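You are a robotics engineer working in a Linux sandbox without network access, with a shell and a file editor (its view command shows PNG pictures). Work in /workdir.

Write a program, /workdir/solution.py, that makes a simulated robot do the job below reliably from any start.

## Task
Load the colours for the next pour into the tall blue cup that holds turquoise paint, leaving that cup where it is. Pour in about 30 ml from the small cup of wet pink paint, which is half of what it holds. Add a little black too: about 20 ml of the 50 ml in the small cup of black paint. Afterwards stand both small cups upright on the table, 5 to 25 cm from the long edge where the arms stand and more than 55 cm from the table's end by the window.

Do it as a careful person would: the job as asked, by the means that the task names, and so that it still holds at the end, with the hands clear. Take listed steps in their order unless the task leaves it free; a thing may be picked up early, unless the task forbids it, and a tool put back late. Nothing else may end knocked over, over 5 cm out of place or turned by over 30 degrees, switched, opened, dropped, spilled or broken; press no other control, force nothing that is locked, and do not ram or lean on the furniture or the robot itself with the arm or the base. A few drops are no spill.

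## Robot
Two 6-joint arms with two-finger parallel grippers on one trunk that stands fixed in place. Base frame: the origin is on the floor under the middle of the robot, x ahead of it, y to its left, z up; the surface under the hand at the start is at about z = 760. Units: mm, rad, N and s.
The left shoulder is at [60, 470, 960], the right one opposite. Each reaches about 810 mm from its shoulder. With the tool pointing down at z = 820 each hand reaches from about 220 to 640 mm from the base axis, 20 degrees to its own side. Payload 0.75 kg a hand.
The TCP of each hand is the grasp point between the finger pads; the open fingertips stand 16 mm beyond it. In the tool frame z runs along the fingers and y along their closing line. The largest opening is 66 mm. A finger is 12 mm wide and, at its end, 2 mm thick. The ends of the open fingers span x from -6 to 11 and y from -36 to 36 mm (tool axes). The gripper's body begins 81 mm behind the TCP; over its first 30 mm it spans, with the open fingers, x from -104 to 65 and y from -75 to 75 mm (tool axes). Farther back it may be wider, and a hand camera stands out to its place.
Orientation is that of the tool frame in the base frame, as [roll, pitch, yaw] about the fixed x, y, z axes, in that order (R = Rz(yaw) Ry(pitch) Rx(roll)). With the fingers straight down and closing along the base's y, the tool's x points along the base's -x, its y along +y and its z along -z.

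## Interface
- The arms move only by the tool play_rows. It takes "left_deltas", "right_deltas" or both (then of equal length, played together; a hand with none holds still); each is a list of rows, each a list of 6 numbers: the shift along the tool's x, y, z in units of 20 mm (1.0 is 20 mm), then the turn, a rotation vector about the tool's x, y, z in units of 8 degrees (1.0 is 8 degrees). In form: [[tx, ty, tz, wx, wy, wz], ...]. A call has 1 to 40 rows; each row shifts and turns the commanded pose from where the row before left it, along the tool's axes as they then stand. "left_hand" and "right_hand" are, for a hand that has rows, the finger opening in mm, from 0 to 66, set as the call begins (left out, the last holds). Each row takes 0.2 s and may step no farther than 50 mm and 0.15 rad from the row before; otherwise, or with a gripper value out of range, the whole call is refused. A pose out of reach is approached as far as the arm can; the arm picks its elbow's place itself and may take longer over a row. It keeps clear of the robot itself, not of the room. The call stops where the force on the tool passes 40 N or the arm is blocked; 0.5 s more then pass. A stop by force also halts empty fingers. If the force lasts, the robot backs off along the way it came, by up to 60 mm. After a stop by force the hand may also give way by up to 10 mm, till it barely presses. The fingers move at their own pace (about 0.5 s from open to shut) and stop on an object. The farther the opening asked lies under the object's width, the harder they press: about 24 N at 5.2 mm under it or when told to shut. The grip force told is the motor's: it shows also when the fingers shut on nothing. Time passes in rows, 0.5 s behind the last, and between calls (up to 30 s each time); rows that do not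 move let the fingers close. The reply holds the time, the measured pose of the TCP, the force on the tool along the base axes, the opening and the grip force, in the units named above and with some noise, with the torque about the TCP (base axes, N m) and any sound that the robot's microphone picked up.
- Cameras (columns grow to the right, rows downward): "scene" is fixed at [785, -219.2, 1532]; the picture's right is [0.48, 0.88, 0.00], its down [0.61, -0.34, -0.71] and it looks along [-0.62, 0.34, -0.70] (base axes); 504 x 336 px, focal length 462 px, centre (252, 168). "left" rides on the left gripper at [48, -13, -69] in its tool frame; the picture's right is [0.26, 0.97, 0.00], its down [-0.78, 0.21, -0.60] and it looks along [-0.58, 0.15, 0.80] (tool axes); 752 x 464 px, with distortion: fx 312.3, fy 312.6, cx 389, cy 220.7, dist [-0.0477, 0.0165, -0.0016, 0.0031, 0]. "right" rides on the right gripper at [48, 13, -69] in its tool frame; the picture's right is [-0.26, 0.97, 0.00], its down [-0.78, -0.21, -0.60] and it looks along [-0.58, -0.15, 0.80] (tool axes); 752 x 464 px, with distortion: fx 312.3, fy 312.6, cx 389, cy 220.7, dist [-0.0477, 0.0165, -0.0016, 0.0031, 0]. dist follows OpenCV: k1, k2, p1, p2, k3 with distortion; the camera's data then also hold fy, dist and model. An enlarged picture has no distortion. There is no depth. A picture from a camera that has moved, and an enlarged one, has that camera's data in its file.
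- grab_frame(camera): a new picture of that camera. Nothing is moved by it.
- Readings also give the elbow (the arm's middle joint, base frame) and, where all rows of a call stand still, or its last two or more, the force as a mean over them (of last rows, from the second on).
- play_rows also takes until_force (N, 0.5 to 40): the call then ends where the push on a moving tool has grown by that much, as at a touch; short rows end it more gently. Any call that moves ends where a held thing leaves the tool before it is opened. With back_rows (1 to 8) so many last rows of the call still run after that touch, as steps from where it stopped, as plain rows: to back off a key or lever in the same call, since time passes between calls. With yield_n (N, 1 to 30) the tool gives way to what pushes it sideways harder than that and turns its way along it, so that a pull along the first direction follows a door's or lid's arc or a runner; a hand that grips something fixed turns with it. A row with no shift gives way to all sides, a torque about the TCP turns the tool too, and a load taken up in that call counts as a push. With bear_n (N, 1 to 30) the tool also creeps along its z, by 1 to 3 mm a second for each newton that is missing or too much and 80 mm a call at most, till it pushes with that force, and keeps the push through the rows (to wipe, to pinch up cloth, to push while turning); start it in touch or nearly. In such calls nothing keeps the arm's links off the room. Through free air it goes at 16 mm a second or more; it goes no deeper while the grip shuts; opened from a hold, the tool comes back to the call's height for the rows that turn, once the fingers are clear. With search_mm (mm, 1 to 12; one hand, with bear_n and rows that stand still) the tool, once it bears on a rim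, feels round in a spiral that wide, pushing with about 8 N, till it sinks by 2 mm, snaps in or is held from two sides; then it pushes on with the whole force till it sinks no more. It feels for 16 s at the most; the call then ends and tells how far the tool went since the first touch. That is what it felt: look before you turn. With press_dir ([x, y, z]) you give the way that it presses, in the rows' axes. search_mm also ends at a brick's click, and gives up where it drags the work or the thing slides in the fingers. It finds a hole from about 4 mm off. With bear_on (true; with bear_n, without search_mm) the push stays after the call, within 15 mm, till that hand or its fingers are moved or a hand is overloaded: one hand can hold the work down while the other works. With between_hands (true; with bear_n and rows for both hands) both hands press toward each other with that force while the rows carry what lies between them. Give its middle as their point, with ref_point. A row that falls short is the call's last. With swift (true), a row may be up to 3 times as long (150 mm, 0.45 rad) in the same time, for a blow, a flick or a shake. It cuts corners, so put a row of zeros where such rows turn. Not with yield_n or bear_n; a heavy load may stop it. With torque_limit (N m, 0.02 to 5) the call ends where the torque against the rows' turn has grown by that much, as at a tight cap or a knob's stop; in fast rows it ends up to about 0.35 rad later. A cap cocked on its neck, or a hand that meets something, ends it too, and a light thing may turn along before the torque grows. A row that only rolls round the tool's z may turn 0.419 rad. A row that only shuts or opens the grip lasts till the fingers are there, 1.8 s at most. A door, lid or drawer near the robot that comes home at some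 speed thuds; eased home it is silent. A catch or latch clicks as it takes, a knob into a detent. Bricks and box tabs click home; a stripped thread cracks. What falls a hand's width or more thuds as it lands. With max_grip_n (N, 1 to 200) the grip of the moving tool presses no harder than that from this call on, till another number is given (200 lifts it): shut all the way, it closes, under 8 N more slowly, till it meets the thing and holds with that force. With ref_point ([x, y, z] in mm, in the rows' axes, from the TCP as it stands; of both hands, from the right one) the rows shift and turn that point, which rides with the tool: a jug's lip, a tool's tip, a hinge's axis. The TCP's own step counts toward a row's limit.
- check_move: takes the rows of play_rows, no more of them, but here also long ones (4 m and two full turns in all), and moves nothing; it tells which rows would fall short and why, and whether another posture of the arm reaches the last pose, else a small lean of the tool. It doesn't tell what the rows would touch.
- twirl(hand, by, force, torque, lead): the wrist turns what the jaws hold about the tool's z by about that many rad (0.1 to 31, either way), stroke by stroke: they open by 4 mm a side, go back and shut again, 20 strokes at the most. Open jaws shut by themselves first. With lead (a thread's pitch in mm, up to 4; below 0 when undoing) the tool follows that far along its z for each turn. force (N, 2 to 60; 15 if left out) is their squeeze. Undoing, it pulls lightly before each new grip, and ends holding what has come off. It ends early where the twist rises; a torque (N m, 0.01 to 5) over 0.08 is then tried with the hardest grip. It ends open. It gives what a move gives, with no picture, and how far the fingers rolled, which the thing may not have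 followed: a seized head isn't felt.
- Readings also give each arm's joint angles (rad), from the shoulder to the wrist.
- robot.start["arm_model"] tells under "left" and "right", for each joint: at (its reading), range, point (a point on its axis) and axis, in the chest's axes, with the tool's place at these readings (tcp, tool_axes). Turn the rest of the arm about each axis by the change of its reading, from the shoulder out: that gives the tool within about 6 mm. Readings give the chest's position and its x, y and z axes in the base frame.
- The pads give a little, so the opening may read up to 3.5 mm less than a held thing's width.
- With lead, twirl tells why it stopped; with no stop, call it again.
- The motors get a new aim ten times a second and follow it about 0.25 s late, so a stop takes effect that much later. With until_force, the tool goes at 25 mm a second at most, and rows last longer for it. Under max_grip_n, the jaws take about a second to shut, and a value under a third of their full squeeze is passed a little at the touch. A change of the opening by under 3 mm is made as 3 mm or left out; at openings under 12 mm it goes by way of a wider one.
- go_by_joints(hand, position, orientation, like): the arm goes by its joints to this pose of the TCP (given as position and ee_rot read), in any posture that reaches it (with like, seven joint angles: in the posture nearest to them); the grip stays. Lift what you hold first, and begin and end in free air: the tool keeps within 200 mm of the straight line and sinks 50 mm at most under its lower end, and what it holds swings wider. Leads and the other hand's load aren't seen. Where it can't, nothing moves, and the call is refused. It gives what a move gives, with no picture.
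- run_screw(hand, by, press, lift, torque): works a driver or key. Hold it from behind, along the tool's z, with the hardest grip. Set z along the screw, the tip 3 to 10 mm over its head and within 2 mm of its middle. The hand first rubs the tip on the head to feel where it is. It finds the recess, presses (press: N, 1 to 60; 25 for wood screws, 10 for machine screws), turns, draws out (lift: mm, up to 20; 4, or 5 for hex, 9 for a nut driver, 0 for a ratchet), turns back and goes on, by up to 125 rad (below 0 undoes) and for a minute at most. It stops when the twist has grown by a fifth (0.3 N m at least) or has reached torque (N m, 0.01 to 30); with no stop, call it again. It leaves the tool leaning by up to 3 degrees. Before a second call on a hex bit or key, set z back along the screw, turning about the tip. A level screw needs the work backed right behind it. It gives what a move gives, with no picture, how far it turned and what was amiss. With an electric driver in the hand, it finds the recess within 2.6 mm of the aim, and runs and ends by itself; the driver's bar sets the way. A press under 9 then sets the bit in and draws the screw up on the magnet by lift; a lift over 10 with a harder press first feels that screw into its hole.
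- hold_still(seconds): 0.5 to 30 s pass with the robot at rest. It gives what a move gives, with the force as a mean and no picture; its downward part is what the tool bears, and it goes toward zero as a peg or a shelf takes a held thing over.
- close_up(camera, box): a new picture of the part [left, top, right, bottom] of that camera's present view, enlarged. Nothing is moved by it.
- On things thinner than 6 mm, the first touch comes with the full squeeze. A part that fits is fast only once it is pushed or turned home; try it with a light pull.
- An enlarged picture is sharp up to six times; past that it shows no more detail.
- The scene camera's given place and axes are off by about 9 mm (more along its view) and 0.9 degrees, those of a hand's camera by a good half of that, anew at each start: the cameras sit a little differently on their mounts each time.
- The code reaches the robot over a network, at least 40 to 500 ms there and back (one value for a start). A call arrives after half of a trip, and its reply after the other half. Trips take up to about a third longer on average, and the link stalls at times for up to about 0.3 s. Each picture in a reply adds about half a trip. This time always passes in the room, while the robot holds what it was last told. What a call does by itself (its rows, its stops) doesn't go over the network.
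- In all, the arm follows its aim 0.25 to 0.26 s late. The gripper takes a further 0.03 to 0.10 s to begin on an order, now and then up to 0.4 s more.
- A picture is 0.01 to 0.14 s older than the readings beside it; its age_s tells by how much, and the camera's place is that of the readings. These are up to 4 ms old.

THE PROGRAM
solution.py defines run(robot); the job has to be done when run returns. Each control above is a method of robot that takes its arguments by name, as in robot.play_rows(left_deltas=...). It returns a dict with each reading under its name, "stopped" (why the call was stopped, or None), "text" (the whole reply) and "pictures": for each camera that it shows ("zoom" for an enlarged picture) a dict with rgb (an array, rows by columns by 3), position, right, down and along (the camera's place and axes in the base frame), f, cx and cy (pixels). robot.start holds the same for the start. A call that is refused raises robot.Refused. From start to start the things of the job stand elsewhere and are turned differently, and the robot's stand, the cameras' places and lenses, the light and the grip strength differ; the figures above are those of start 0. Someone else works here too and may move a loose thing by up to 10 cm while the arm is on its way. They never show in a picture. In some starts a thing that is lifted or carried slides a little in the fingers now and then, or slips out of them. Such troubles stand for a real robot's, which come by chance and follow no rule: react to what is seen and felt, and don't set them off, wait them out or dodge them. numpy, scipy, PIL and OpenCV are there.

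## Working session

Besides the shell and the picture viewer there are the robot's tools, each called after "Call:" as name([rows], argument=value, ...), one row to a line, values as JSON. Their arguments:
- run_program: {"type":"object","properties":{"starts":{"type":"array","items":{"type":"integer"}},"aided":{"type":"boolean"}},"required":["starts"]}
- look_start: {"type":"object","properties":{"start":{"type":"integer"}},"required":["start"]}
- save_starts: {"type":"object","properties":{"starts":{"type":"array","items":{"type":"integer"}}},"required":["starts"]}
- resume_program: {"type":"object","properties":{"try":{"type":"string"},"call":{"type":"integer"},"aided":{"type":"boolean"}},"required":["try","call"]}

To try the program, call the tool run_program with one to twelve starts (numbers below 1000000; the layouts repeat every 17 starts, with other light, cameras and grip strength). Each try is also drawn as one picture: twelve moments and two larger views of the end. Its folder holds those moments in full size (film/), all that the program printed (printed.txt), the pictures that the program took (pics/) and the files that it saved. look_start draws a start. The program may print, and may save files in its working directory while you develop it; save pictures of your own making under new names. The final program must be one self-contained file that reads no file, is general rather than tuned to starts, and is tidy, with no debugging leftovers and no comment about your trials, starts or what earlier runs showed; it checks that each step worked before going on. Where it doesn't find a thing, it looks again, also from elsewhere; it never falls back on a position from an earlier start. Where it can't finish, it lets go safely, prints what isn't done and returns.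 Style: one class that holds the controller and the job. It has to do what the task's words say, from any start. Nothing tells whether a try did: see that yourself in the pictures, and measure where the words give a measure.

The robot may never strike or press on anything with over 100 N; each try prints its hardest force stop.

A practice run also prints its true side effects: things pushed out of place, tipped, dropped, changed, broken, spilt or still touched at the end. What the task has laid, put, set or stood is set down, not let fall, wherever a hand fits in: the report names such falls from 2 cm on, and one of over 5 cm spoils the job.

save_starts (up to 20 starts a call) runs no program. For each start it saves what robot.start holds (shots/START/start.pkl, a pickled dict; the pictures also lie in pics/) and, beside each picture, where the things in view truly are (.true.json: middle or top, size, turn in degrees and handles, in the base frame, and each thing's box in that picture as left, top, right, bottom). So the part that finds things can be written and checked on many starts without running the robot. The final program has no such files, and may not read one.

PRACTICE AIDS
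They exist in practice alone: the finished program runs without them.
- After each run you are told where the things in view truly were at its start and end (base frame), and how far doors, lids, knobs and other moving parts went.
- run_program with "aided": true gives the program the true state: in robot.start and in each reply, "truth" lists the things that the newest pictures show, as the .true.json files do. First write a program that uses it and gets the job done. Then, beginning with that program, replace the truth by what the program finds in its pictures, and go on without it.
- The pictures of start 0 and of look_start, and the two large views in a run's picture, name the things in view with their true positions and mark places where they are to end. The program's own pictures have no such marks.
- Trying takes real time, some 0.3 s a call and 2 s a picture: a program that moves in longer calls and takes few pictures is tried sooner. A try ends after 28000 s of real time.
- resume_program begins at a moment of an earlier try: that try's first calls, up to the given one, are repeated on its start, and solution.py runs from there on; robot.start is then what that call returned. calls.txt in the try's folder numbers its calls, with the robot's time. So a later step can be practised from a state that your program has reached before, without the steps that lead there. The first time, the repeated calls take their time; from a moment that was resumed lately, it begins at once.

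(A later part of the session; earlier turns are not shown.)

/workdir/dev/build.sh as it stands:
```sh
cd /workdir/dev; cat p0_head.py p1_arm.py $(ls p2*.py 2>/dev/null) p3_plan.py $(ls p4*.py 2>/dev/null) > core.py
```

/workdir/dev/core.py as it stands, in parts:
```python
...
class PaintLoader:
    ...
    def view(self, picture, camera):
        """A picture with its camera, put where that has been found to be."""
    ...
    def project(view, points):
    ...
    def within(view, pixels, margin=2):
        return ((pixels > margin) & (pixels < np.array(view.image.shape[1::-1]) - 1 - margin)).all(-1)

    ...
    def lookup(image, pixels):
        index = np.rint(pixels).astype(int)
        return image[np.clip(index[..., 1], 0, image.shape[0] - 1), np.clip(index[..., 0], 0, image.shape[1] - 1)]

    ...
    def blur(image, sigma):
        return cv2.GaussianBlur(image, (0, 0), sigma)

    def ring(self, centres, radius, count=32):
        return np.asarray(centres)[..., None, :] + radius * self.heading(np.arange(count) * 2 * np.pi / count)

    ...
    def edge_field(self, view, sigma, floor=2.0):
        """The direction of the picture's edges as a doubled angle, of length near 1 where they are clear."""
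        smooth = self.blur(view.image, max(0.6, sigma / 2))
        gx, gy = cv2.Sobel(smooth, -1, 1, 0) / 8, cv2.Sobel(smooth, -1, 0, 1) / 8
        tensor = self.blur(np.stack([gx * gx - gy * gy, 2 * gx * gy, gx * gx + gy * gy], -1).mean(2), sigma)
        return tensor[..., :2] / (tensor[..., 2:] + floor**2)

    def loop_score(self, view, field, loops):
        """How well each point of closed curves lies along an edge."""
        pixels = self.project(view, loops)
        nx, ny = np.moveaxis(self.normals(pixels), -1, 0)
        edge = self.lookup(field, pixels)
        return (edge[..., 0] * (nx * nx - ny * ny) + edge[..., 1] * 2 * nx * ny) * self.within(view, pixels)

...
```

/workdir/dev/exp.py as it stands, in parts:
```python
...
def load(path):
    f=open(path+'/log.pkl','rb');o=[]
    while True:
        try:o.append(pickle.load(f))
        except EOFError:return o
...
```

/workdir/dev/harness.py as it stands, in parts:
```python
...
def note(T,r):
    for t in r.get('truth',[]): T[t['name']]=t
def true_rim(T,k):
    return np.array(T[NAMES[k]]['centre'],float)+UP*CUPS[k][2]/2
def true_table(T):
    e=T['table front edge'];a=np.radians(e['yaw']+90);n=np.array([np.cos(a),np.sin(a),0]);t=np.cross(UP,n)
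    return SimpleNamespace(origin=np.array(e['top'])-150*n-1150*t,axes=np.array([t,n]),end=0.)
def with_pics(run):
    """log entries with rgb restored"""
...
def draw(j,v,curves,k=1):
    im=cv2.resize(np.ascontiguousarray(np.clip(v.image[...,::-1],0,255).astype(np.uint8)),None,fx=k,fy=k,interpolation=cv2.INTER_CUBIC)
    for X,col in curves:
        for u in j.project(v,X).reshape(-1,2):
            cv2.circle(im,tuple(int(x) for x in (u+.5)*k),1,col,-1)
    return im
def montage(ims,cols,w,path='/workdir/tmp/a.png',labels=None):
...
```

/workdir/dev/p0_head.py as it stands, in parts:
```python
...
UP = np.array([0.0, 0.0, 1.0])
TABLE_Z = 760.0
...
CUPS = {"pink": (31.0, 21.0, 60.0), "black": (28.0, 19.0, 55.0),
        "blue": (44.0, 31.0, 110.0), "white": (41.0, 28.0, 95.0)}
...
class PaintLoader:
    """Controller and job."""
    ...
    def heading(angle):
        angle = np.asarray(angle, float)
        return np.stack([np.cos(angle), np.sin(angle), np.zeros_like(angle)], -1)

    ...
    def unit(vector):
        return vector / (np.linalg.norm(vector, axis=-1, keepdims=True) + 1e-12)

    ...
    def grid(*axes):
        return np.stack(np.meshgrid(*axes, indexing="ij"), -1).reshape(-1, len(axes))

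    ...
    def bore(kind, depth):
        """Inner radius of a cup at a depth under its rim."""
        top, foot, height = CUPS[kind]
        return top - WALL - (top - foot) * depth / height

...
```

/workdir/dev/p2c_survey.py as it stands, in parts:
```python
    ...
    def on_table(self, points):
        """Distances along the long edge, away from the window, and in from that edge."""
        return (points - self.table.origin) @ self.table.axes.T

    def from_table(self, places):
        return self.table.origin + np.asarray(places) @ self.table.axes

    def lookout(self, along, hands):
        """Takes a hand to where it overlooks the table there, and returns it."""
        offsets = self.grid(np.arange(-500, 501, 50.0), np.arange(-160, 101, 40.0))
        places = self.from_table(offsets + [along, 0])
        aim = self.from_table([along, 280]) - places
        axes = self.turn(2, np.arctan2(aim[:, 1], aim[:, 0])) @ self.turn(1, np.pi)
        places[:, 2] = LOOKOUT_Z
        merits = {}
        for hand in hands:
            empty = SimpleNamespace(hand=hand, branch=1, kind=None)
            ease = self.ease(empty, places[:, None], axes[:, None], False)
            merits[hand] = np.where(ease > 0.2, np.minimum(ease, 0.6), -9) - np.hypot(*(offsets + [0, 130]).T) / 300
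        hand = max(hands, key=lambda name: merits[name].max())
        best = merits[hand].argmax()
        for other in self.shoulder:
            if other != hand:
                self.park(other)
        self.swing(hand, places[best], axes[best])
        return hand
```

Call:
run_program(starts=[0,1,2,3,4,5,6,7,8,9,10,11], aided=true)

```text
start 0: the program ran to its end; ended at 19 s after 12 calls; force stops 0; side effects: none; picture: runs/008_start0/film.png
truly, at the start (base frame, mm): used cup with dried pink paint middle [337.0, 358.0, 790.0], turned -115.0 degrees; blue rinsing cup middle [447.0, 109.0, 815.0], turned 21.0 degrees; table front edge top [405.0, 500.0, 760.0], turned -90.0 degrees; small paint cup middle [337.0, -91.0, 788.0], turned -13.0 degrees; black paint bottle nozzle cap middle [627.0, 200.0, 978.0], turned -105.0 degrees; black paint bottle middle [627.0, 200.0, 864.0], turned -105.0 degrees
truly, at the end (base frame, mm): used cup with dried pink paint middle [337.0, 358.0, 790.0], turned -115.0 degrees; blue rinsing cup middle [447.0, 109.0, 815.0], turned 21.0 degrees; table front edge top [405.0, 500.0, 760.0], turned -90.0 degrees; small paint cup middle [337.0, -91.0, 788.0], turned -13.0 degrees
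left [ 135.8  111.6 1105.1]
right [ 137.5 -643.6 1106.9]

start 1: the program ran to its end; ended at 21 s after 12 calls; force stops 0; side effects: none; picture: runs/008_start1/film.png
truly, at the start (base frame, mm): used cup with dried pink paint middle [377.0, 145.0, 790.0], turned 150.0 degrees; blue rinsing cup middle [505.0, 43.0, 815.0], turned -48.0 degrees; table front edge top [405.0, 400.0, 760.0], turned -90.0 degrees; small paint cup middle [399.0, -89.0, 788.0], turned 147.0 degrees; black paint bottle nozzle cap middle [674.0, 100.0, 978.0], turned -105.0 degrees
truly, at the end (base frame, mm): used cup with dried pink paint middle [377.0, 145.0, 790.0], turned 150.0 degrees; blue rinsing cup middle [505.0, 43.0, 815.0], turned -48.0 degrees; small paint cup middle [399.0, -89.0, 788.0], turned 147.0 degrees
left [ 136.5   44.  1104.9]
right [ 134.5 -704.1 1106.6]

start 2: the program crashed; ended at 8 s after 7 calls; force stops 0; side effects: none; picture: runs/008_start2/film.png
truly, at the start (base frame, mm): used cup with dried pink paint middle [643.0, -363.0, 790.0], turned -55.0 degrees; blue rinsing cup middle [484.0, -600.0, 815.0], turned -153.0 degrees; table front edge top [781.0, -286.0, 760.0], turned -135.0 degrees; small paint cup middle [373.0, -559.0, 788.0], turned 155.0 degrees
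truly, at the end (base frame, mm): used cup with dried pink paint middle [643.0, -363.0, 790.0], turned -55.0 degrees; blue rinsing cup middle [484.0, -600.0, 815.0], turned -153.0 degrees; table front edge top [781.0, -286.0, 760.0], turned -135.0 degrees; small paint cup middle [373.0, -559.0, 788.0], turned 155.0 degrees
right [ 282.2 -400.5 1106.2]
Traceback (most recent call last):
  File "solution.py", line 12, in run
    h=j.lookout(b-750,['right']);print(h,j.pose(h)[0])
  File "/workdir/dev/core.py", line 368, in lookout
    self.swing(hand, places[best], axes[best])
    ~~~~~~~~~~^^^^^^^^^^^^^^^^^^^^^^^^^^^^^^^^
  File "/workdir/dev/core.py", line 223, in swing
    reply = self.act("go_by_joints", hand=hand, position=place.tolist(), like=np.insert(q, 2, 0).tolist(),
  File "/workdir/dev/core.py", line 146, in act
    raise self.Trouble(f"{name} was refused: {refusal}") from None
core.PaintLoader.Trouble: go_by_joints was refused: it found no way there; nothing moved

start 3: the program ran to its end; ended at 21 s after 12 calls; force stops 0; side effects: none; picture: runs/008_start3/film.png
truly, at the start (base frame, mm): used cup with dried pink paint middle [480.0, 265.0, 790.0], turned 0.0 degrees; blue rinsing cup middle [444.0, 142.0, 815.0], turned -54.0 degrees; table front edge top [405.0, 500.0, 760.0], turned -90.0 degrees; small paint cup middle [312.0, -60.0, 788.0], turned 130.0 degrees; black paint bottle nozzle cap middle [609.0, 200.0, 978.0], turned -105.0 degrees; black paint bottle middle [609.0, 200.0, 864.0], turned -105.0 degrees
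truly, at the end (base frame, mm): used cup with dried pink paint middle [480.0, 265.0, 790.0], turned 0.0 degrees; blue rinsing cup middle [444.0, 142.0, 815.0], turned -54.0 degrees; small paint cup middle [312.0, -60.0, 788.0], turned 130.0 degrees; black paint bottle nozzle cap middle [609.0, 200.0, 978.0], turned -105.0 degrees
left [ 136.8  139.7 1102.4]
right [ 137.6 -610.4 1107.9]

start 4: the program ran to its end; ended at 25 s after 12 calls; force stops 0; side effects: none; picture: runs/008_start4/film.png
truly, at the start (base frame, mm): used cup with dried pink paint middle [381.0, 348.0, 790.0], turned 18.0 degrees; blue rinsing cup middle [353.0, 210.0, 815.0], turned -86.0 degrees; table front edge top [355.0, 550.0, 760.0], turned -90.0 degrees; small paint cup middle [308.0, -79.0, 788.0], turned -151.0 degrees; microfibre cloth middle [351.0, -381.0, 762.0], its own corners [[195.0, -212.0, 740.0], [196.0, -535.0, 737.0], [506.0, -543.0, 763.0], [508.0, -220.0, 765.0]], 100% lying open; kitchen scale tare button middle [564.0, -495.0, 779.0], slid to -0.0 (shut 0.0, open 2.0); black paint bottle nozzle cap middle [551.0, 250.0, 978.0], turned -105.0 degrees; kitchen scale middle [650.0, -440.0, 769.0], turned -90.0 degrees; sponge middle [564.0, -268.0, 776.0]; black paint bottle middle [551.0, 250.0, 864.0], turned -105.0 degrees
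truly, at the end (base frame, mm): used cup with dried pink paint middle [381.0, 348.0, 790.0], turned 18.0 degrees; blue rinsing cup middle [353.0, 210.0, 815.0], turned -86.0 degrees; table front edge top [355.0, 550.0, 760.0], turned -90.0 degrees; small paint cup middle [308.0, -79.0, 788.0], turned -151.0 degrees; black paint bottle nozzle cap middle [551.0, 250.0, 978.0], turned -105.0 degrees; black paint bottle middle [551.0, 250.0, 864.0], turned -105.0 degrees
truly, parts that move: kitchen scale tare button slides from 0 (shut) to 2 (open) mm: -0 at the start, -0 to -0 on the way, -0 at the end
left [  86.3  207.1 1103.5]
right [  86.2 -592.2 1109.3]

start 5: the program ran to its end; ended at 25 s after 12 calls; force stops 0; side effects: none; picture: runs/008_start5/film.png
truly, at the start (base frame, mm): used cup with dried pink paint middle [418.0, 341.0, 790.0], turned 66.0 degrees; blue rinsing cup middle [514.0, 98.0, 815.0], turned 29.0 degrees; table front edge top [405.0, 500.0, 760.0], turned -90.0 degrees; small paint cup middle [331.0, 18.0, 788.0], turned -178.0 degrees; black paint bottle nozzle cap middle [643.0, 200.0, 978.0], turned -105.0 degrees; black paint bottle middle [643.0, 200.0, 864.0], turned -105.0 degrees
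truly, at the end (base frame, mm): used cup with dried pink paint middle [418.0, 341.0, 790.0], turned 66.0 degrees; blue rinsing cup middle [514.0, 98.0, 815.0], turned 29.0 degrees; table front edge top [405.0, 500.0, 760.0], turned -90.0 degrees; small paint cup middle [331.0, 18.0, 788.0], turned -178.0 degrees
left [ 136.6   99.9 1105.3]
right [ 137.4 -655.3 1105.8]

start 6: the program ran to its end; ended at 14 s after 10 calls; force stops 0; side effects: none; picture: runs/008_start6/film.png
truly, at the start (base frame, mm): used cup with dried pink paint middle [473.0, 148.0, 790.0], turned -67.0 degrees; blue rinsing cup middle [532.0, -52.0, 815.0], turned -164.0 degrees; table front edge top [455.0, 350.0, 760.0], turned -90.0 degrees; small paint cup middle [500.0, -189.0, 788.0], turned -162.0 degrees
truly, at the end (base frame, mm): used cup with dried pink paint middle [473.0, 148.0, 790.0], turned -67.0 degrees; blue rinsing cup middle [532.0, -52.0, 815.0], turned -164.0 degrees; table front edge top [455.0, 350.0, 760.0], turned -90.0 degrees; small paint cup middle [500.0, -189.0, 788.0], turned -162.0 degrees
right [ 186.8  -53.6 1104.3]
right [ 185.5 -801.1 1109.5]

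start 7: the program ran to its end; ended at 22 s after 12 calls; force stops 0; side effects: none; picture: runs/008_start7/film.png
truly, at the start (base frame, mm): used cup with dried pink paint middle [425.0, 310.0, 790.0], turned -137.0 degrees; blue rinsing cup middle [500.0, 118.0, 815.0], turned -133.0 degrees; table front edge top [405.0, 500.0, 760.0], turned -90.0 degrees; small paint cup middle [301.0, -34.0, 788.0], turned 169.0 degrees; black paint bottle nozzle cap middle [700.0, 280.0, 978.0], turned -105.0 degrees; black paint bottle middle [700.0, 280.0, 864.0], turned -105.0 degrees
truly, at the end (base frame, mm): used cup with dried pink paint middle [425.0, 310.0, 790.0], turned -137.0 degrees; blue rinsing cup middle [500.0, 118.0, 815.0], turned -133.0 degrees; table front edge top [405.0, 500.0, 760.0], turned -90.0 degrees; small paint cup middle [301.0, -34.0, 788.0], turned 169.0 degrees
left [ 136.   119.1 1105.3]
right [ 137.2 -634.8 1107.3]

start 8: the program ran to its end; ended at 25 s after 12 calls; force stops 0; side effects: none; picture: runs/008_start8/film.png
truly, at the start (base frame, mm): used cup with dried pink paint middle [384.0, 176.0, 790.0], turned 46.0 degrees; blue rinsing cup middle [527.0, 77.0, 815.0], turned -64.0 degrees; table front edge top [405.0, 500.0, 760.0], turned -90.0 degrees; small paint cup middle [436.0, -44.0, 788.0], turned 169.0 degrees
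truly, at the end (base frame, mm): used cup with dried pink paint middle [384.0, 176.0, 790.0], turned 46.0 degrees; blue rinsing cup middle [527.0, 77.0, 815.0], turned -64.0 degrees; small paint cup middle [436.0, -44.0, 788.0], turned 169.0 degrees
left [ 135.6   78.9 1104.3]
right [ 137.5 -675.8 1106.6]

start 9: the program ran to its end; ended at 23 s after 12 calls; force stops 0; side effects: none; picture: runs/008_start9/film.png
truly, at the start (base frame, mm): used cup with dried pink paint middle [528.0, 178.0, 790.0], turned -95.0 degrees; blue rinsing cup middle [487.0, 65.0, 815.0], turned 150.0 degrees; table front edge top [405.0, 400.0, 760.0], turned -90.0 degrees; small paint cup middle [325.0, -79.0, 788.0], turned 6.0 degrees; black paint bottle nozzle cap middle [648.0, 100.0, 978.0], turned -105.0 degrees
truly, at the end (base frame, mm): used cup with dried pink paint middle [528.0, 178.0, 790.0], turned -95.0 degrees; blue rinsing cup middle [487.0, 65.0, 815.0], turned 150.0 degrees; table front edge top [405.0, 400.0, 760.0], turned -90.0 degrees; small paint cup middle [325.0, -79.0, 788.0], turned 6.0 degrees
left [ 136.6   67.6 1105.6]
right [ 134.6 -682.8 1106.3]

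start 10: the program ran to its end; ended at 25 s after 12 calls; force stops 0; side effects: none; picture: runs/008_start10/film.png
truly, at the start (base frame, mm): used cup with dried pink paint middle [427.0, 215.0, 790.0], turned -156.0 degrees; blue rinsing cup middle [420.0, 60.0, 815.0], turned 134.0 degrees; table front edge top [405.0, 500.0, 760.0], turned -90.0 degrees; small paint cup middle [346.0, -97.0, 788.0], turned -3.0 degrees; black paint bottle nozzle cap middle [650.0, 200.0, 978.0], turned -105.0 degrees; black paint bottle middle [650.0, 200.0, 864.0], turned -105.0 degrees
truly, at the end (base frame, mm): used cup with dried pink paint middle [427.0, 215.0, 790.0], turned -156.0 degrees; blue rinsing cup middle [420.0, 60.0, 815.0], turned 134.0 degrees; small paint cup middle [346.0, -97.0, 788.0], turned -3.0 degrees
left [ 137.    61.3 1104.8]
right [ 135.  -686.5 1106.4]

start 11: the program ran to its end; ended at 22 s after 12 calls; force stops 0; side effects: none; picture: runs/008_start11/film.png
truly, at the start (base frame, mm): used cup with dried pink paint middle [453.0, 290.0, 790.0], turned 85.0 degrees; blue rinsing cup middle [340.0, 165.0, 815.0], turned 66.0 degrees; table front edge top [355.0, 550.0, 760.0], turned -90.0 degrees; small paint cup middle [307.0, -33.0, 788.0], turned -123.0 degrees; black paint bottle nozzle cap middle [581.0, 250.0, 978.0], turned -105.0 degrees; black paint bottle middle [581.0, 250.0, 864.0], turned -105.0 degrees; white mixing cup middle [600.0, 90.0, 808.0], turned -90.0 degrees; wooden stir stick middle [580.0, -20.0, 761.0], turned -8.0 degrees; wooden stir stick middle [590.0, -60.0, 761.0], turned 5.0 degrees
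truly, at the end (base frame, mm): used cup with dried pink paint middle [453.0, 290.0, 790.0], turned 85.0 degrees; blue rinsing cup middle [340.0, 165.0, 815.0], turned 66.0 degrees; table front edge top [355.0, 550.0, 760.0], turned -90.0 degrees; small paint cup middle [307.0, -33.0, 788.0], turned -123.0 degrees; black paint bottle nozzle cap middle [581.0, 250.0, 978.0], turned -105.0 degrees; black paint bottle middle [581.0, 250.0, 864.0], turned -105.0 degrees
left [  86.7  161.3 1101.2]
right [  86.1 -587.6 1109.5]
```

```bash
cd /workdir; cat > tmp/t4.py <<'E'
import sys;sys.path.insert(0,'dev')
from harness import *
ims=[];lab=[]
for i in (0,1,2,4,6,9,11):
    L=with_pics(f'/workdir/runs/008_start{i}');P=[p for n,nm,kw,d in L[1:] for c,p in d.get('pictures',{}).items() if c!='scene']
    P=P+[P[0]]*(4-len(P))
    for p in P: ims.append(p['rgb'][...,::-1].copy());lab.append(i)
montage(ims,4,470,labels=lab)
E
python tmp/t4.py
```

```text
(no output)
```

View /workdir/tmp/a.png

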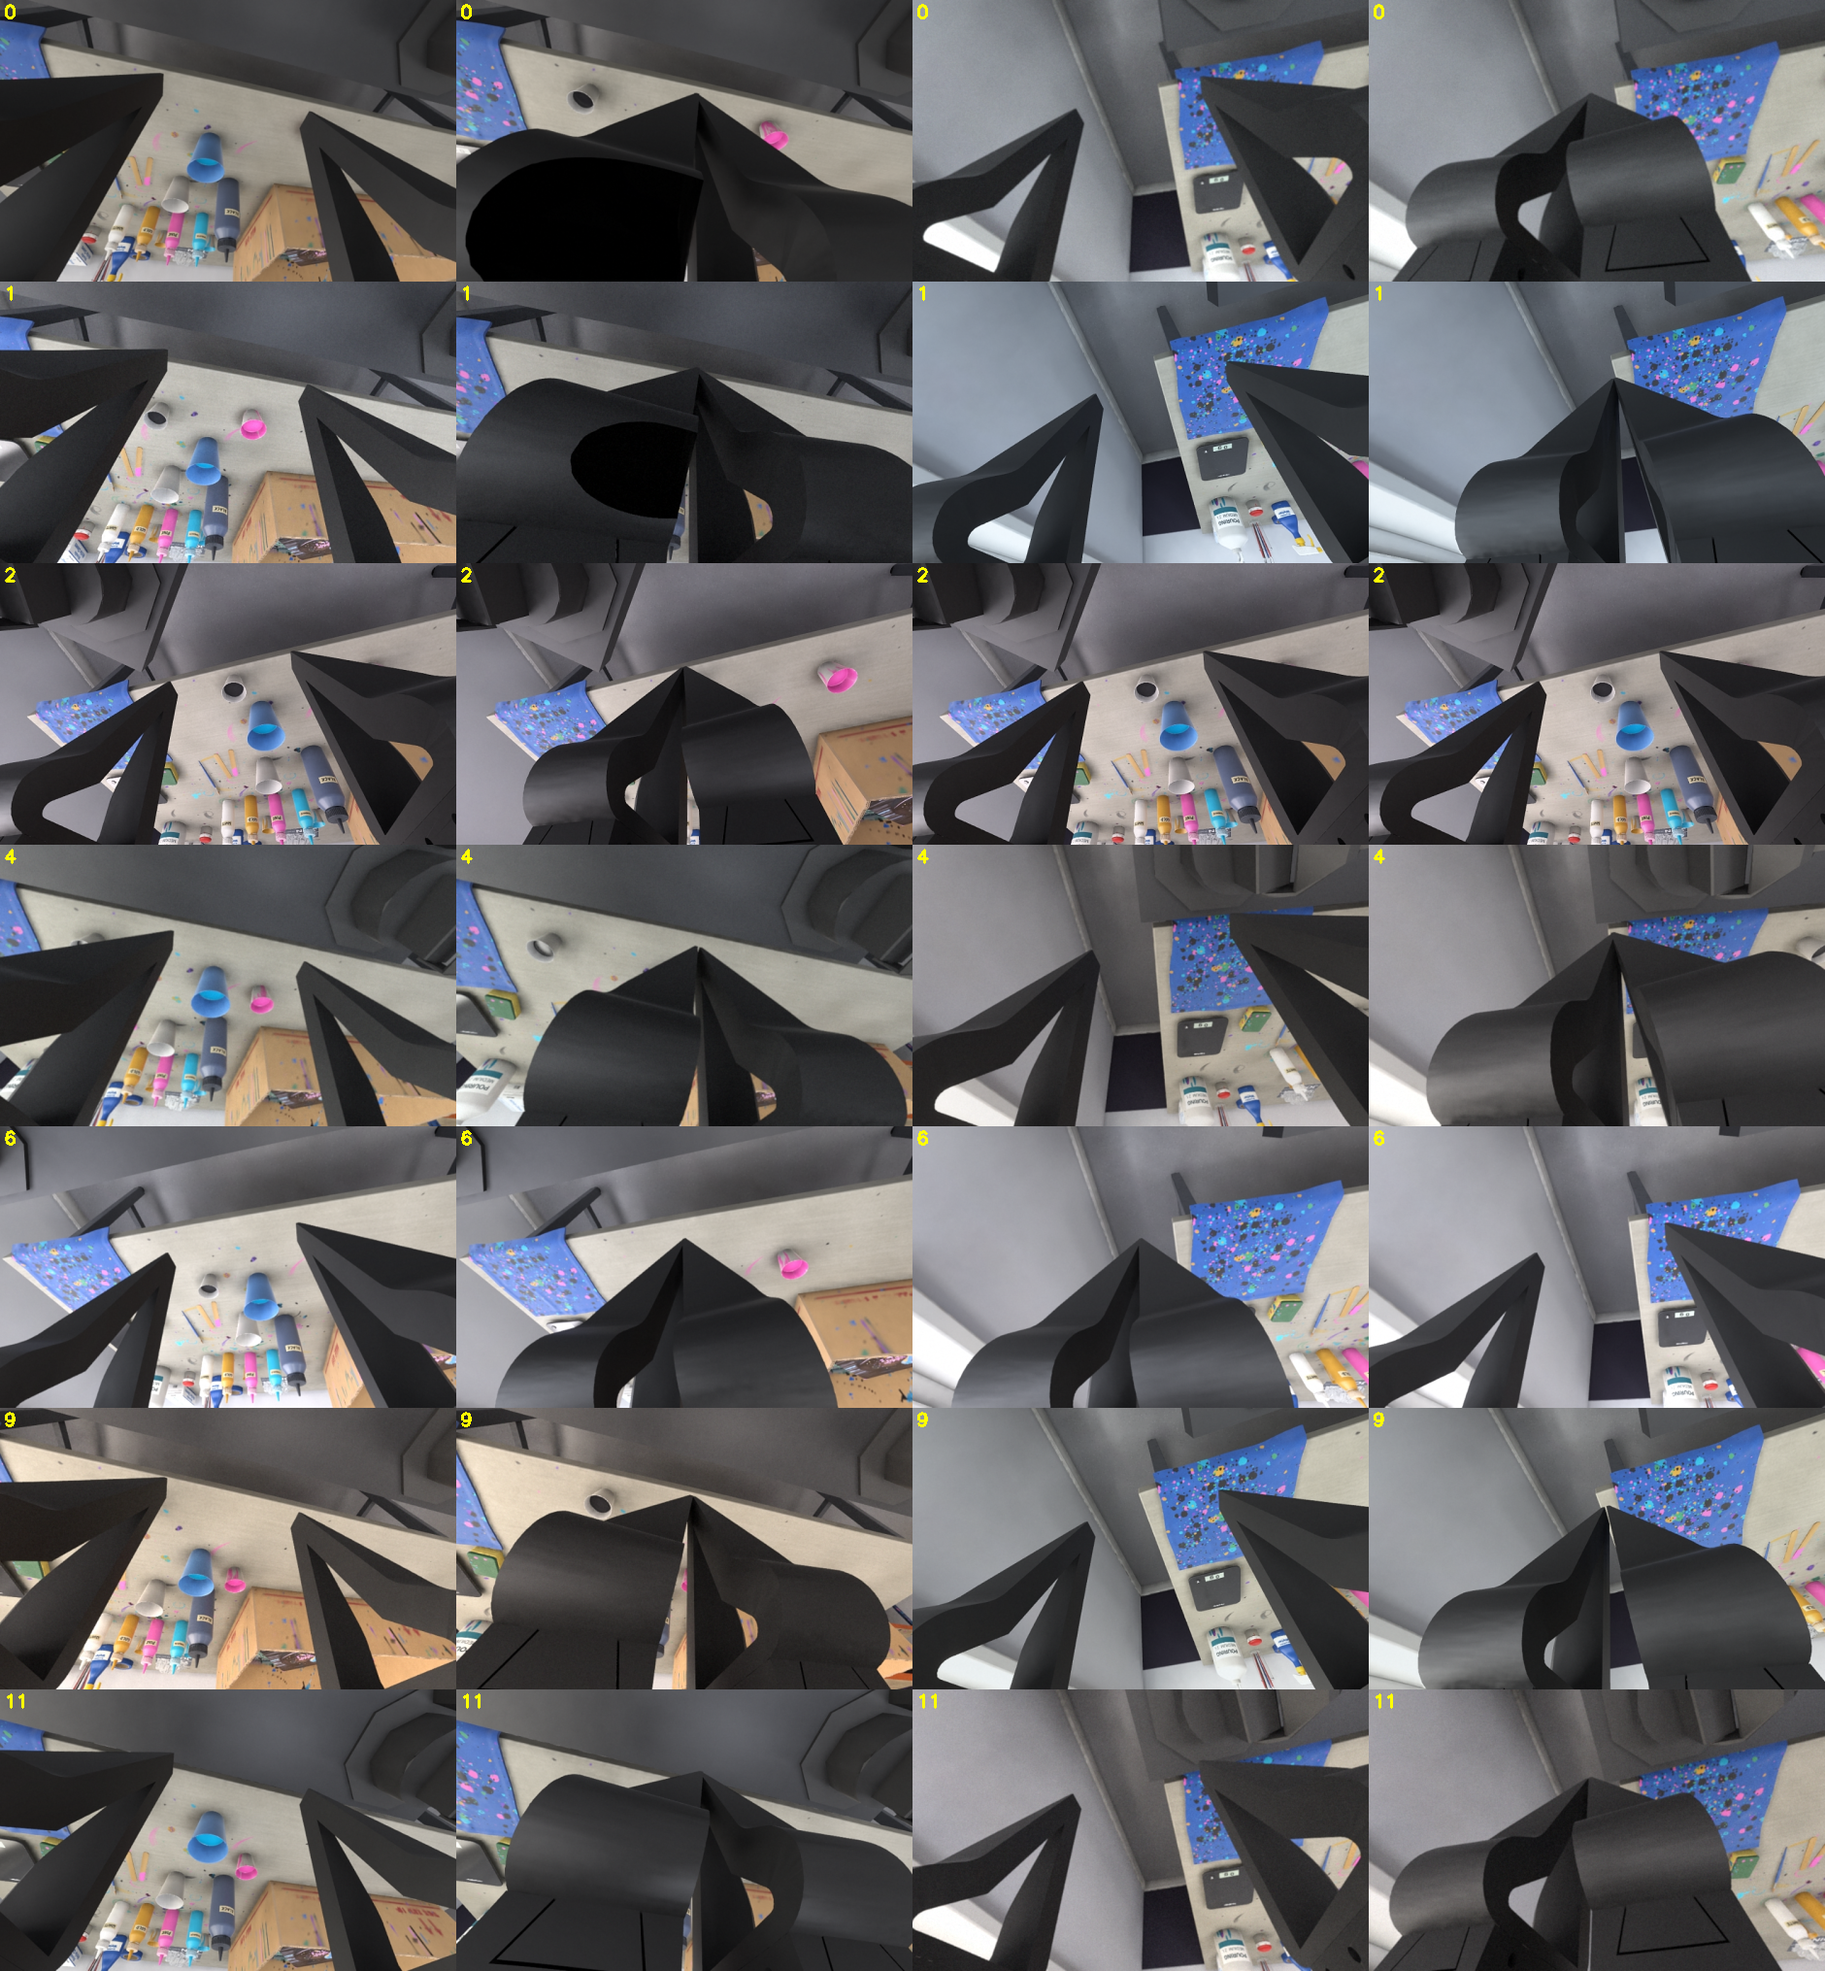

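```bash
cd /workdir; cat > dev/p2b_cups.py <<'E'
    # ------------------------------------------------------------------ cups in pictures

    def tint(self, view, kind):
        """Where the picture has a cup's colour."""
        r, g, b = np.moveaxis(self.blur(view.image, 0.8) + 4, -1, 0)
        pink = (r > 1.25 * g) & (b > 1.05 * g) & (r > b)
        blue = (b > 1.35 * r) & (g > 1.08 * r)
        return {"pink": pink, "blue": blue}.get(kind, ~pink & ~blue).astype(np.float32)

    def spot(self, view, kind, around, span):
        """The likeliest rims of a standing cup within a span of a place, best first: score and middle."""
        top, foot, height = CUPS[kind]
        step = max(top / 14, span / 250)
        middles = around + self.grid(*[np.arange(-span, span + 1, step)] * 2, [0])
        middles = middles[self.within(view, self.project(view, middles))]
        tint = self.tint(view, kind)
        fill = self.lookup(tint, self.project(view, self.ring(middles, 0.8 * top, 8))).mean(-1)
        middles, fill = middles[fill > 0.3], fill[fill > 0.3]
        if not len(middles):
            return []
        pixel = np.linalg.norm(middles.mean(0) - view.place) / view.focal[0]
        field = self.edge_field(view, max(0.7, 0.4 * step / pixel), 1.5)
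        score = self.loop_score(view, field, self.ring(middles, top)).mean(-1) + 0.3 * fill
        keep = np.argsort(-score)[:1500]
        middles, score = middles[keep], score[keep]
        found = []
        while len(middles) and len(found) < 5:
            found.append((score[0], middles[0]))
            apart = np.linalg.norm(middles - middles[0], axis=1) > top
            middles, score = middles[apart], score[apart]
        return found

E
sh dev/build.sh; cat > tmp/t5.py <<'E'
import sys,time;sys.path.insert(0,'dev')
from harness import *
np.set_printoptions(precision=0,suppress=True,linewidth=200)
for i in range(17):
    s=pickle.load(open(f'shots/{i}/start.pkl','rb'));j=PaintLoader(SimpleNamespace(start=s));T={}
    for c in ['scene','left','right']: note(T,{'truth':json.load(open(f'shots/{i}/pics/000_{c}.true.json'))['things']})
    v=j.view(s['pictures']['scene'],'scene');t=time.time();o=''
    for k in ('blue','pink','black'):
        F=j.spot(v,k,np.array([450,0,760+CUPS[k][2]]),750);tr=true_rim(T,k)
        o+=f' | {k} '+' '.join(('*' if np.linalg.norm(m-tr)<40 else '')+'%.2f'%sc for sc,m in F[:4])
    print(i,'%.1fs'%(time.time()-t),o)
E
python tmp/t5.py
```

```text
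0 1.0s  | blue *1.22 *0.70 0.61 0.30 | pink *1.21 *0.43 0.26 0.14 | black *1.21 1.01 0.89 0.87
1 0.8s  | blue *1.25 0.75 0.75 0.74 | pink *1.23 *0.65 0.11 0.09 | black *1.18 *0.93 0.92 0.84
2 1.5s  | blue *1.08 0.83 0.73 0.71 | pink *1.17 *0.41 0.15 0.13 | black 1.04 1.00 *0.87 0.86
3 0.9s  | blue *1.25 0.75 0.71 0.66 | pink *1.21 *0.42 0.37 0.24 | black *1.19 1.13 0.97 0.88
4 1.3s  | blue *1.25 0.70 0.69 0.66 | pink *1.20 *0.48 0.33 *0.30 | black 1.17 *1.13 1.07 0.88
5 1.3s  | blue *1.12 0.85 0.80 0.75 | pink *1.21 0.62 0.42 0.42 | black 0.95 *0.92 0.91 0.88
6 0.9s  | blue *1.15 0.53 0.52 0.48 | pink *1.19 0.52 0.21 *0.19 | black *1.09 1.07 1.00 0.79
7 0.6s  | blue *1.24 0.56 0.47 0.46 | pink *1.18 *0.33 *0.27 *0.25 | black *1.20 0.86 0.83 0.79
8 1.1s  | blue *1.26 0.74 0.73 0.70 | pink *1.20 *0.59 0.35 0.21 | black *1.12 0.86 0.83 0.81
9 0.8s  | blue *1.24 0.61 0.29 0.28 | pink *1.14 0.44 *0.19 *0.17 | black *1.18 0.84 0.84 0.78
10 1.1s  | blue *1.19 0.85 0.78 0.75 | pink *1.21 0.36 0.19 *0.18 | black *1.09 0.97 0.88 0.84
11 0.8s  | blue *1.18 0.46 0.37 0.36 | pink *1.19 0.47 0.32 *0.22 | black *1.14 0.93 0.86 0.85
12 0.8s  | blue *1.12 0.57 *0.56 0.40 | pink *1.19 *0.55 0.21 *0.15 | black *1.15 1.03 0.85 0.81
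13 0.9s  | blue *1.21 0.76 0.74 0.73 | pink *1.21 0.34 *0.17 0.12 | black *1.14 0.88 0.87 0.86
14 0.8s  | blue *1.25 0.73 0.66 0.61 | pink *1.20 *0.69 0.24 0.17 | black *1.18 0.88 0.87 0.83
15 0.9s  | blue *1.26 0.71 0.67 0.64 | pink *1.17 0.32 *0.29 *0.26 | black *1.10 0.90 0.88 0.82
16 1.2s  | blue *1.24 0.74 *0.73 0.69 | pink *1.18 *0.55 0.36 0.24 | black 1.14 1.08 *1.03 0.88
```

```bash
cd /workdir; python - <<'E'
p=open('dev/p2c_survey.py').read()
p=p.replace('''    def lookout(self''','''    def bare(self, view, patch):
        """Where the picture has the colour of the table top, which most of a patch of points lies on."""
        colours = np.log(self.blur(view.image, 1.0) + 6)
        light = colours.mean(-1)
        hue = np.stack([colours[..., 0] - colours[..., 2], colours[..., 1] - light], -1)
        pixels = self.project(view, patch)
        pixels = pixels[self.within(view, pixels)]
        pixels = pixels[np.abs(self.lookup(hue, pixels)).max(-1) < 0.3]
        if len(pixels) < 10:
            return np.zeros_like(light)
        lights = self.lookup(light, pixels)
        pixels = pixels[lights > np.percentile(lights, 90) - 0.25]
        darker = np.median(self.lookup(light, pixels)) - light
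        tinge = np.linalg.norm((hue - np.median(self.lookup(hue, pixels), 0)) * [1, 2], axis=-1)
        return (np.clip(3.5 - np.abs(darker) / 0.15, 0, 1) * np.clip(3 - tinge / 0.04, 0, 1)).astype(np.float32)

    def find_edge(self, view, rim):
        """Sets the table's long edge from the line between its top and the floor, on the robot's side of a cup."""
        foot = np.append(rim[:2], TABLE_Z)
        bare = self.bare(view, foot + self.grid(*[np.arange(-200, 201, 10.0)] * 2, [0]))
        best = (0.0, 0.0, 0.0)
        distances, spread = np.arange(-20, 520, 2.0), np.arange(-600, 601, 15.0)
        for angle in np.radians(np.arange(-70, 70.1, 0.5)):
            points = foot + self.grid(-distances, spread) @ self.heading([angle, angle + np.pi / 2])
            pixels = self.project(view, points).reshape(len(distances), -1, 2)
            seen, top = self.within(view, pixels), self.lookup(bare, pixels)
            inner, outer = slice(0, -20), slice(20, None)
            step = np.minimum(top[inner], top[7:-13]) - np.maximum(top[13:-7], top[outer])
            length = 15 * (np.maximum(step, -0.2) * seen[inner] * seen[outer]).sum(1)
            length = np.convolve(length, np.ones(5) / 5, "same")
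            best = max(best, (length.max(), angle, distances[length.argmax() + 10]))
        length, angle, distance = best
        if length > 150:
            self.table = SimpleNamespace(origin=foot - distance * self.heading(angle), end=None,
                                         axes=self.heading([angle + np.pi / 2, angle]))
        return length

    def lookout(self''')
open('dev/p2c_survey.py','w').write(p)
E
sh dev/build.sh; cat > tmp/t6.py <<'E'
import sys,time;sys.path.insert(0,'dev')
from harness import *
np.set_printoptions(precision=0,suppress=True,linewidth=200);ims=[]
for i in range(17):
    s=pickle.load(open(f'shots/{i}/start.pkl','rb'));j=PaintLoader(SimpleNamespace(start=s));T={}
    for c in ['scene','left','right']: note(T,{'truth':json.load(open(f'shots/{i}/pics/000_{c}.true.json'))['things']})
    v=j.view(s['pictures']['scene'],'scene');b=j.spot(v,'blue',np.array([450,0,870.]),750)[0][1]
    t=time.time();ln=j.find_edge(v,b);t=time.time()-t
    if 'table front edge' in T:
        tt=true_table(T);tb=true_rim(T,'blue');print(i,'%.1fs'%t,int(ln),'ang err %.1f'%np.degrees(np.cross(tt.axes[1],j.table.axes[1])[2]),'inward err',(j.on_table(b)[1]-(tb-tt.origin)@tt.axes[1]).round(),'blue err',b-tb)
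    m=j.bare(v,np.append(b[:2],760)+j.grid(*[np.arange(-200,201,10.)]*2,[0]))
    v.image=v.image*.5+m[...,None]*np.array([0,120,0],np.float32)
    ims.append(draw(j,v,[(j.from_table(j.grid(np.arange(-900,900,30.),[0.])),(0,0,255))]))
montage(ims,5,380)
E
python tmp/t6.py
```

```text
0 0.4s 810 ang err 1.0 inward err -12.0 blue err [-12.   8.   0.]
1 0.4s 608 ang err -1.0 inward err -12.0 blue err [-19. -17.   0.]
2 0.4s 713 ang err 1.0 inward err -10.0 blue err [ -5. -18.   0.]
3 0.4s 694 ang err -0.5 inward err -13.0 blue err [-12.   7.   0.]
4 0.4s 894 ang err 1.0 inward err -14.0 blue err [-12.  27.   0.]
5 0.4s 685 ang err 1.0 inward err -21.0 blue err [31.  4.  0.]
6 0.4s 791 ang err -0.5 inward err -13.0 blue err [-2.  6.  0.]
7 0.4s 898 ang err 0.0 inward err -15.0 blue err [-5. -7.  0.]
8 0.4s 558 ang err 0.0 inward err -14.0 blue err [ 9. -0.  0.]
9 0.4s 790 ang err 1.5 inward err -18.0 blue err [  5. -14.   0.]
10 0.4s 525 ang err 0.5 inward err -17.0 blue err [15. 17.  0.]
11 0.4s 804 ang err -0.5 inward err -17.0 blue err [ 14. -13.   0.]
12 0.4s 645 ang err 0.5 inward err -13.0 blue err [-9. 10.  0.]
13 0.4s 653 ang err 0.5 inward err -20.0 blue err [ 14. -11.   0.]
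15 0.4s 724 ang err 1.0 inward err -15.0 blue err [ 4. -2.  0.]
16 0.4s 849 ang err 0.0 inward err -15.0 blue err [-11.   4.   0.]
```

View /workdir/tmp/a.png

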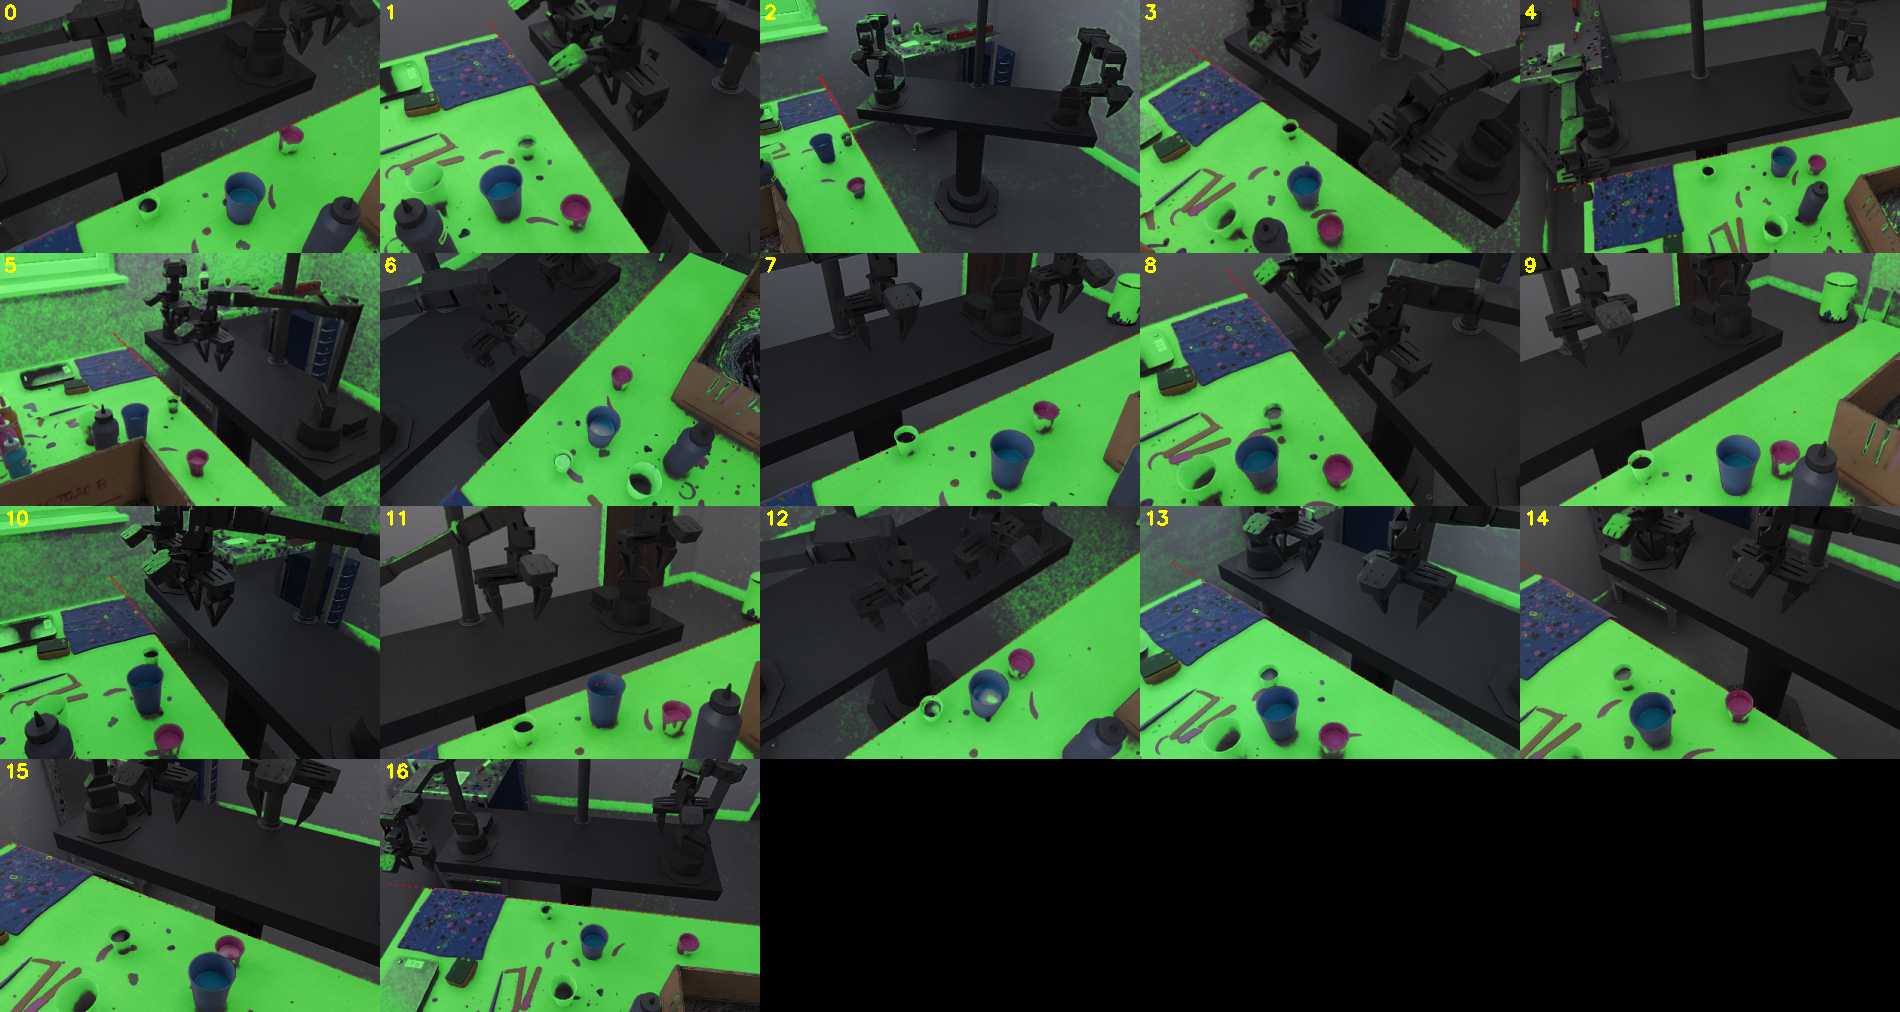

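```bash
cd /workdir; sed -i "s/-150\*n-1150\*t/-135*n-1150*t/" dev/harness.py; cat > dev/p2b_cups.py <<'E'
    # ------------------------------------------------------------------ cups in pictures

    def tint(self, view, kind):
        """Where the picture has a cup's colour; the black paint's cup and the mixing cup are white."""
        r, g, b = np.moveaxis(self.blur(view.image, 0.8) + 4, -1, 0)
        pink = (r > 1.25 * g) & (b > 1.05 * g) & (r > b)
        blue = (b > 1.35 * r) & (g > 1.08 * r)
        return {"pink": pink, "blue": blue}.get(kind, ~pink & ~blue & (r < 1.4 * b)).astype(np.float32)

    def spot(self, view, kind, around, span):
        """The likeliest rim of a standing cup within a span of a place: how sure it is (0 to 1), and its middle."""
        top, foot, height = CUPS[kind]
        step = max(top / 14, span / 250)
        middles = around + self.grid(*[np.arange(-span, span + 1, step)] * 2, [0])
        middles = middles[self.within(view, self.project(view, middles))]
        if self.table is not None:
            middles = middles[np.abs(self.on_table(middles)[:, 1] - 230) < 260]
        tint = self.tint(view, kind)
        fill = self.lookup(tint, self.project(view, self.ring(middles, 0.8 * top, 8))).mean(-1)
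        middles = middles[fill > 0.3]
        if not len(middles):
            return 0.0, around
        pixel = np.linalg.norm(middles.mean(0) - view.place) / view.focal[0]
        field = self.edge_field(view, max(0.7, 0.4 * step / pixel), 1.5)
        middles = middles[np.argsort(-self.loop_score(view, field, self.ring(middles, top)).mean(-1))[:300]]
        sight = self.unit(middles - view.place)
        middles = np.concatenate([middles + sight * farther for farther in (-16, -8, 0, 8, 16)])
        rim = self.loop_score(view, field, self.ring(middles, top)).mean(-1)
        fill = self.lookup(tint, self.project(view, self.ring(middles, 0.8 * top, 16))).mean(-1)
        beyond = self.project(view, self.ring(middles, 1.5 * top, 16))
        if kind in ("pink", "blue"):
            score = 0.6 * rim + 0.4 * (fill - 0.5 * self.lookup(tint, beyond).mean(-1))
        else:
            bare = self.bare(view, self.from_table(self.grid(np.arange(-600, 601, 20.0), np.arange(30, 400, 20.0))))
            score = 0.55 * rim + 0.25 * self.lookup(bare, beyond).mean(-1) + 0.3 * self.contents(view, field, kind, middles) - 0.3 * (1 - fill)
        self.debug = (score, middles)
        return score.max(), middles[score.argmax()]

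    def contents(self, view, field, kind, middles):
        """How clearly the paint's edge, or an empty cup's floor, shows through these rims."""
        top, _, height = CUPS[kind]
        best = np.zeros(len(middles))
        for depth in np.arange(0.25, 0.8, 0.03) * height if kind == "black" else [height]:
            loops = self.ring(middles - depth * UP, self.bore(kind, depth))
            share = depth / (view.place[2] - loops[..., 2:])
            shown = np.linalg.norm(loops + share * (view.place - loops) - middles[:, None], axis=-1) < 0.85 * top
            best = np.maximum(best, (self.loop_score(view, field, loops) * shown).sum(1) / np.maximum(shown.sum(1), 10))
        return best

E
sh dev/build.sh; cat > tmp/t5.py <<'E'
import sys,time;sys.path.insert(0,'dev')
from harness import *
np.set_printoptions(precision=0,suppress=True,linewidth=200)
def rep(j,v,k,tr):
    sc,m=j.spot(v,k,np.array([450,0,760+CUPS[k][2]]),750)
    if sc==0: return f' | {k} none'
    S,M=j.debug;u=j.project(v,M);near=np.linalg.norm(u-j.project(v,tr),axis=1)<(14 if v.lens is None else 40)
    return f' | {k} %.2f vs %.2f'%(S[near].max(initial=0),S[~near].max(initial=0))
for i in range(17):
    s=pickle.load(open(f'shots/{i}/start.pkl','rb'));j=PaintLoader(SimpleNamespace(start=s));T={}
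    for c in ['scene','left','right']: note(T,{'truth':json.load(open(f'shots/{i}/pics/000_{c}.true.json'))['things']})
    v=j.view(s['pictures']['scene'],'scene');t=time.time();o=''
    for k in ('blue','pink'): o+=rep(j,v,k,true_rim(T,k))
    j.find_edge(v,j.spot(v,'blue',np.array([450,0,870.]),750)[1]);o+=rep(j,v,'black',true_rim(T,'black'))
    v=j.view(s['pictures']['right'],'right');o+='  HAND'
    for k in ('blue','pink','black'): o+=rep(j,v,k,true_rim(T,k))
    print(i,'%.1fs'%(time.time()-t),o)
E
python tmp/t5.py
```

```text
0 2.2s  | blue 0.93 vs 0.52 | pink 0.95 vs 0.22 | black 0.98 vs 0.54  HAND | blue 0.00 vs 0.58 | pink 0.00 vs 0.33 | black 1.03 vs 0.62
1 2.4s  | blue 0.95 vs 0.95 | pink 0.96 vs 0.92 | black 1.01 vs 0.82  HAND | blue 0.70 vs 0.61 | pink 0.96 vs 0.40 | black 1.05 vs 0.63
2 2.2s  | blue 0.84 vs 0.66 | pink 0.92 vs 0.10 | black 0.68 vs 0.61  HAND | blue 0.47 vs 0.40 | pink 0.92 vs 0.00 | black 0.89 vs 0.52
3 2.3s  | blue 0.97 vs 0.61 | pink 0.93 vs 0.42 | black 0.92 vs 0.78  HAND | blue 0.00 vs 0.61 | pink 0.30 vs 0.41 | black 1.06 vs 0.66
4 2.1s  | blue 0.94 vs 0.57 | pink 0.93 vs 0.28 | black 0.99 vs 0.95  HAND | blue 0.00 vs 0.48 | pink 0.00 vs 0.14 | black 0.00 vs 0.48
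5 2.3s  | blue 0.86 vs 0.81 | pink 0.92 vs 0.79 | black 0.74 vs 0.65  HAND | blue 0.43 vs 0.60 | pink 0.00 vs 0.33 | black 1.06 vs 0.64
6 2.0s  | blue 0.84 vs 0.55 | pink 0.91 vs 0.35 | black 0.96 vs 0.92  HAND | blue 0.38 vs 0.57 | pink 0.94 vs 0.41 | black 1.03 vs 0.68
7 2.1s  | blue 0.94 vs 0.47 | pink 0.94 vs 0.30 | black 0.89 vs 0.62  HAND | blue 0.00 vs 0.58 | pink 0.37 vs 0.35 | black 1.05 vs 0.65
8 2.3s  | blue 0.97 vs 0.59 | pink 0.94 vs 0.55 | black 0.95 vs 0.66  HAND | blue 0.28 vs 0.53 | pink 0.51 vs 0.30 | black 1.02 vs 0.65
9 2.0s  | blue 0.94 vs 0.60 | pink 0.90 vs 0.46 | black 0.92 vs 0.66  HAND | blue 0.00 vs 0.53 | pink 0.00 vs 0.32 | black 1.05 vs 0.62
10 2.3s  | blue 0.92 vs 0.64 | pink 0.94 vs 0.66 | black 0.97 vs 0.74  HAND | blue 0.44 vs 0.52 | pink 0.00 vs 0.33 | black 1.06 vs 0.64
11 1.9s  | blue 0.90 vs 0.48 | pink 0.92 vs 0.48 | black 0.96 vs 0.64  HAND | blue 0.80 vs 0.55 | pink 0.51 vs 0.38 | black 1.04 vs 0.64
12 1.9s  | blue 0.85 vs 0.47 | pink 0.93 vs 0.22 | black 0.91 vs 0.50  HAND | blue 0.00 vs 0.59 | pink 0.86 vs 0.34 | black 1.06 vs 0.63
13 2.1s  | blue 0.94 vs 0.87 | pink 0.95 vs 0.86 | black 0.99 vs 0.78  HAND | blue 0.28 vs 0.60 | pink 0.38 vs 0.30 | black 1.07 vs 0.67
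14 1.9s  | blue 0.97 vs 0.62 | pink 0.93 vs 0.39 | black 0.99 vs 0.63  HAND | blue 0.65 vs 0.53 | pink 0.94 vs 0.51 | black 1.02 vs 0.62
15 2.0s  | blue 0.96 vs 0.60 | pink 0.90 vs 0.30 | black 0.94 vs 0.68  HAND | blue 0.00 vs 0.59 | pink 0.96 vs 0.32 | black 1.03 vs 0.71
16 1.9s  | blue 0.94 vs 0.60 | pink 0.92 vs 0.34 | black 0.86 vs 0.97  HAND | blue 0.00 vs 0.49 | pink 0.00 vs 0.15 | black 0.00 vs 0.52
```

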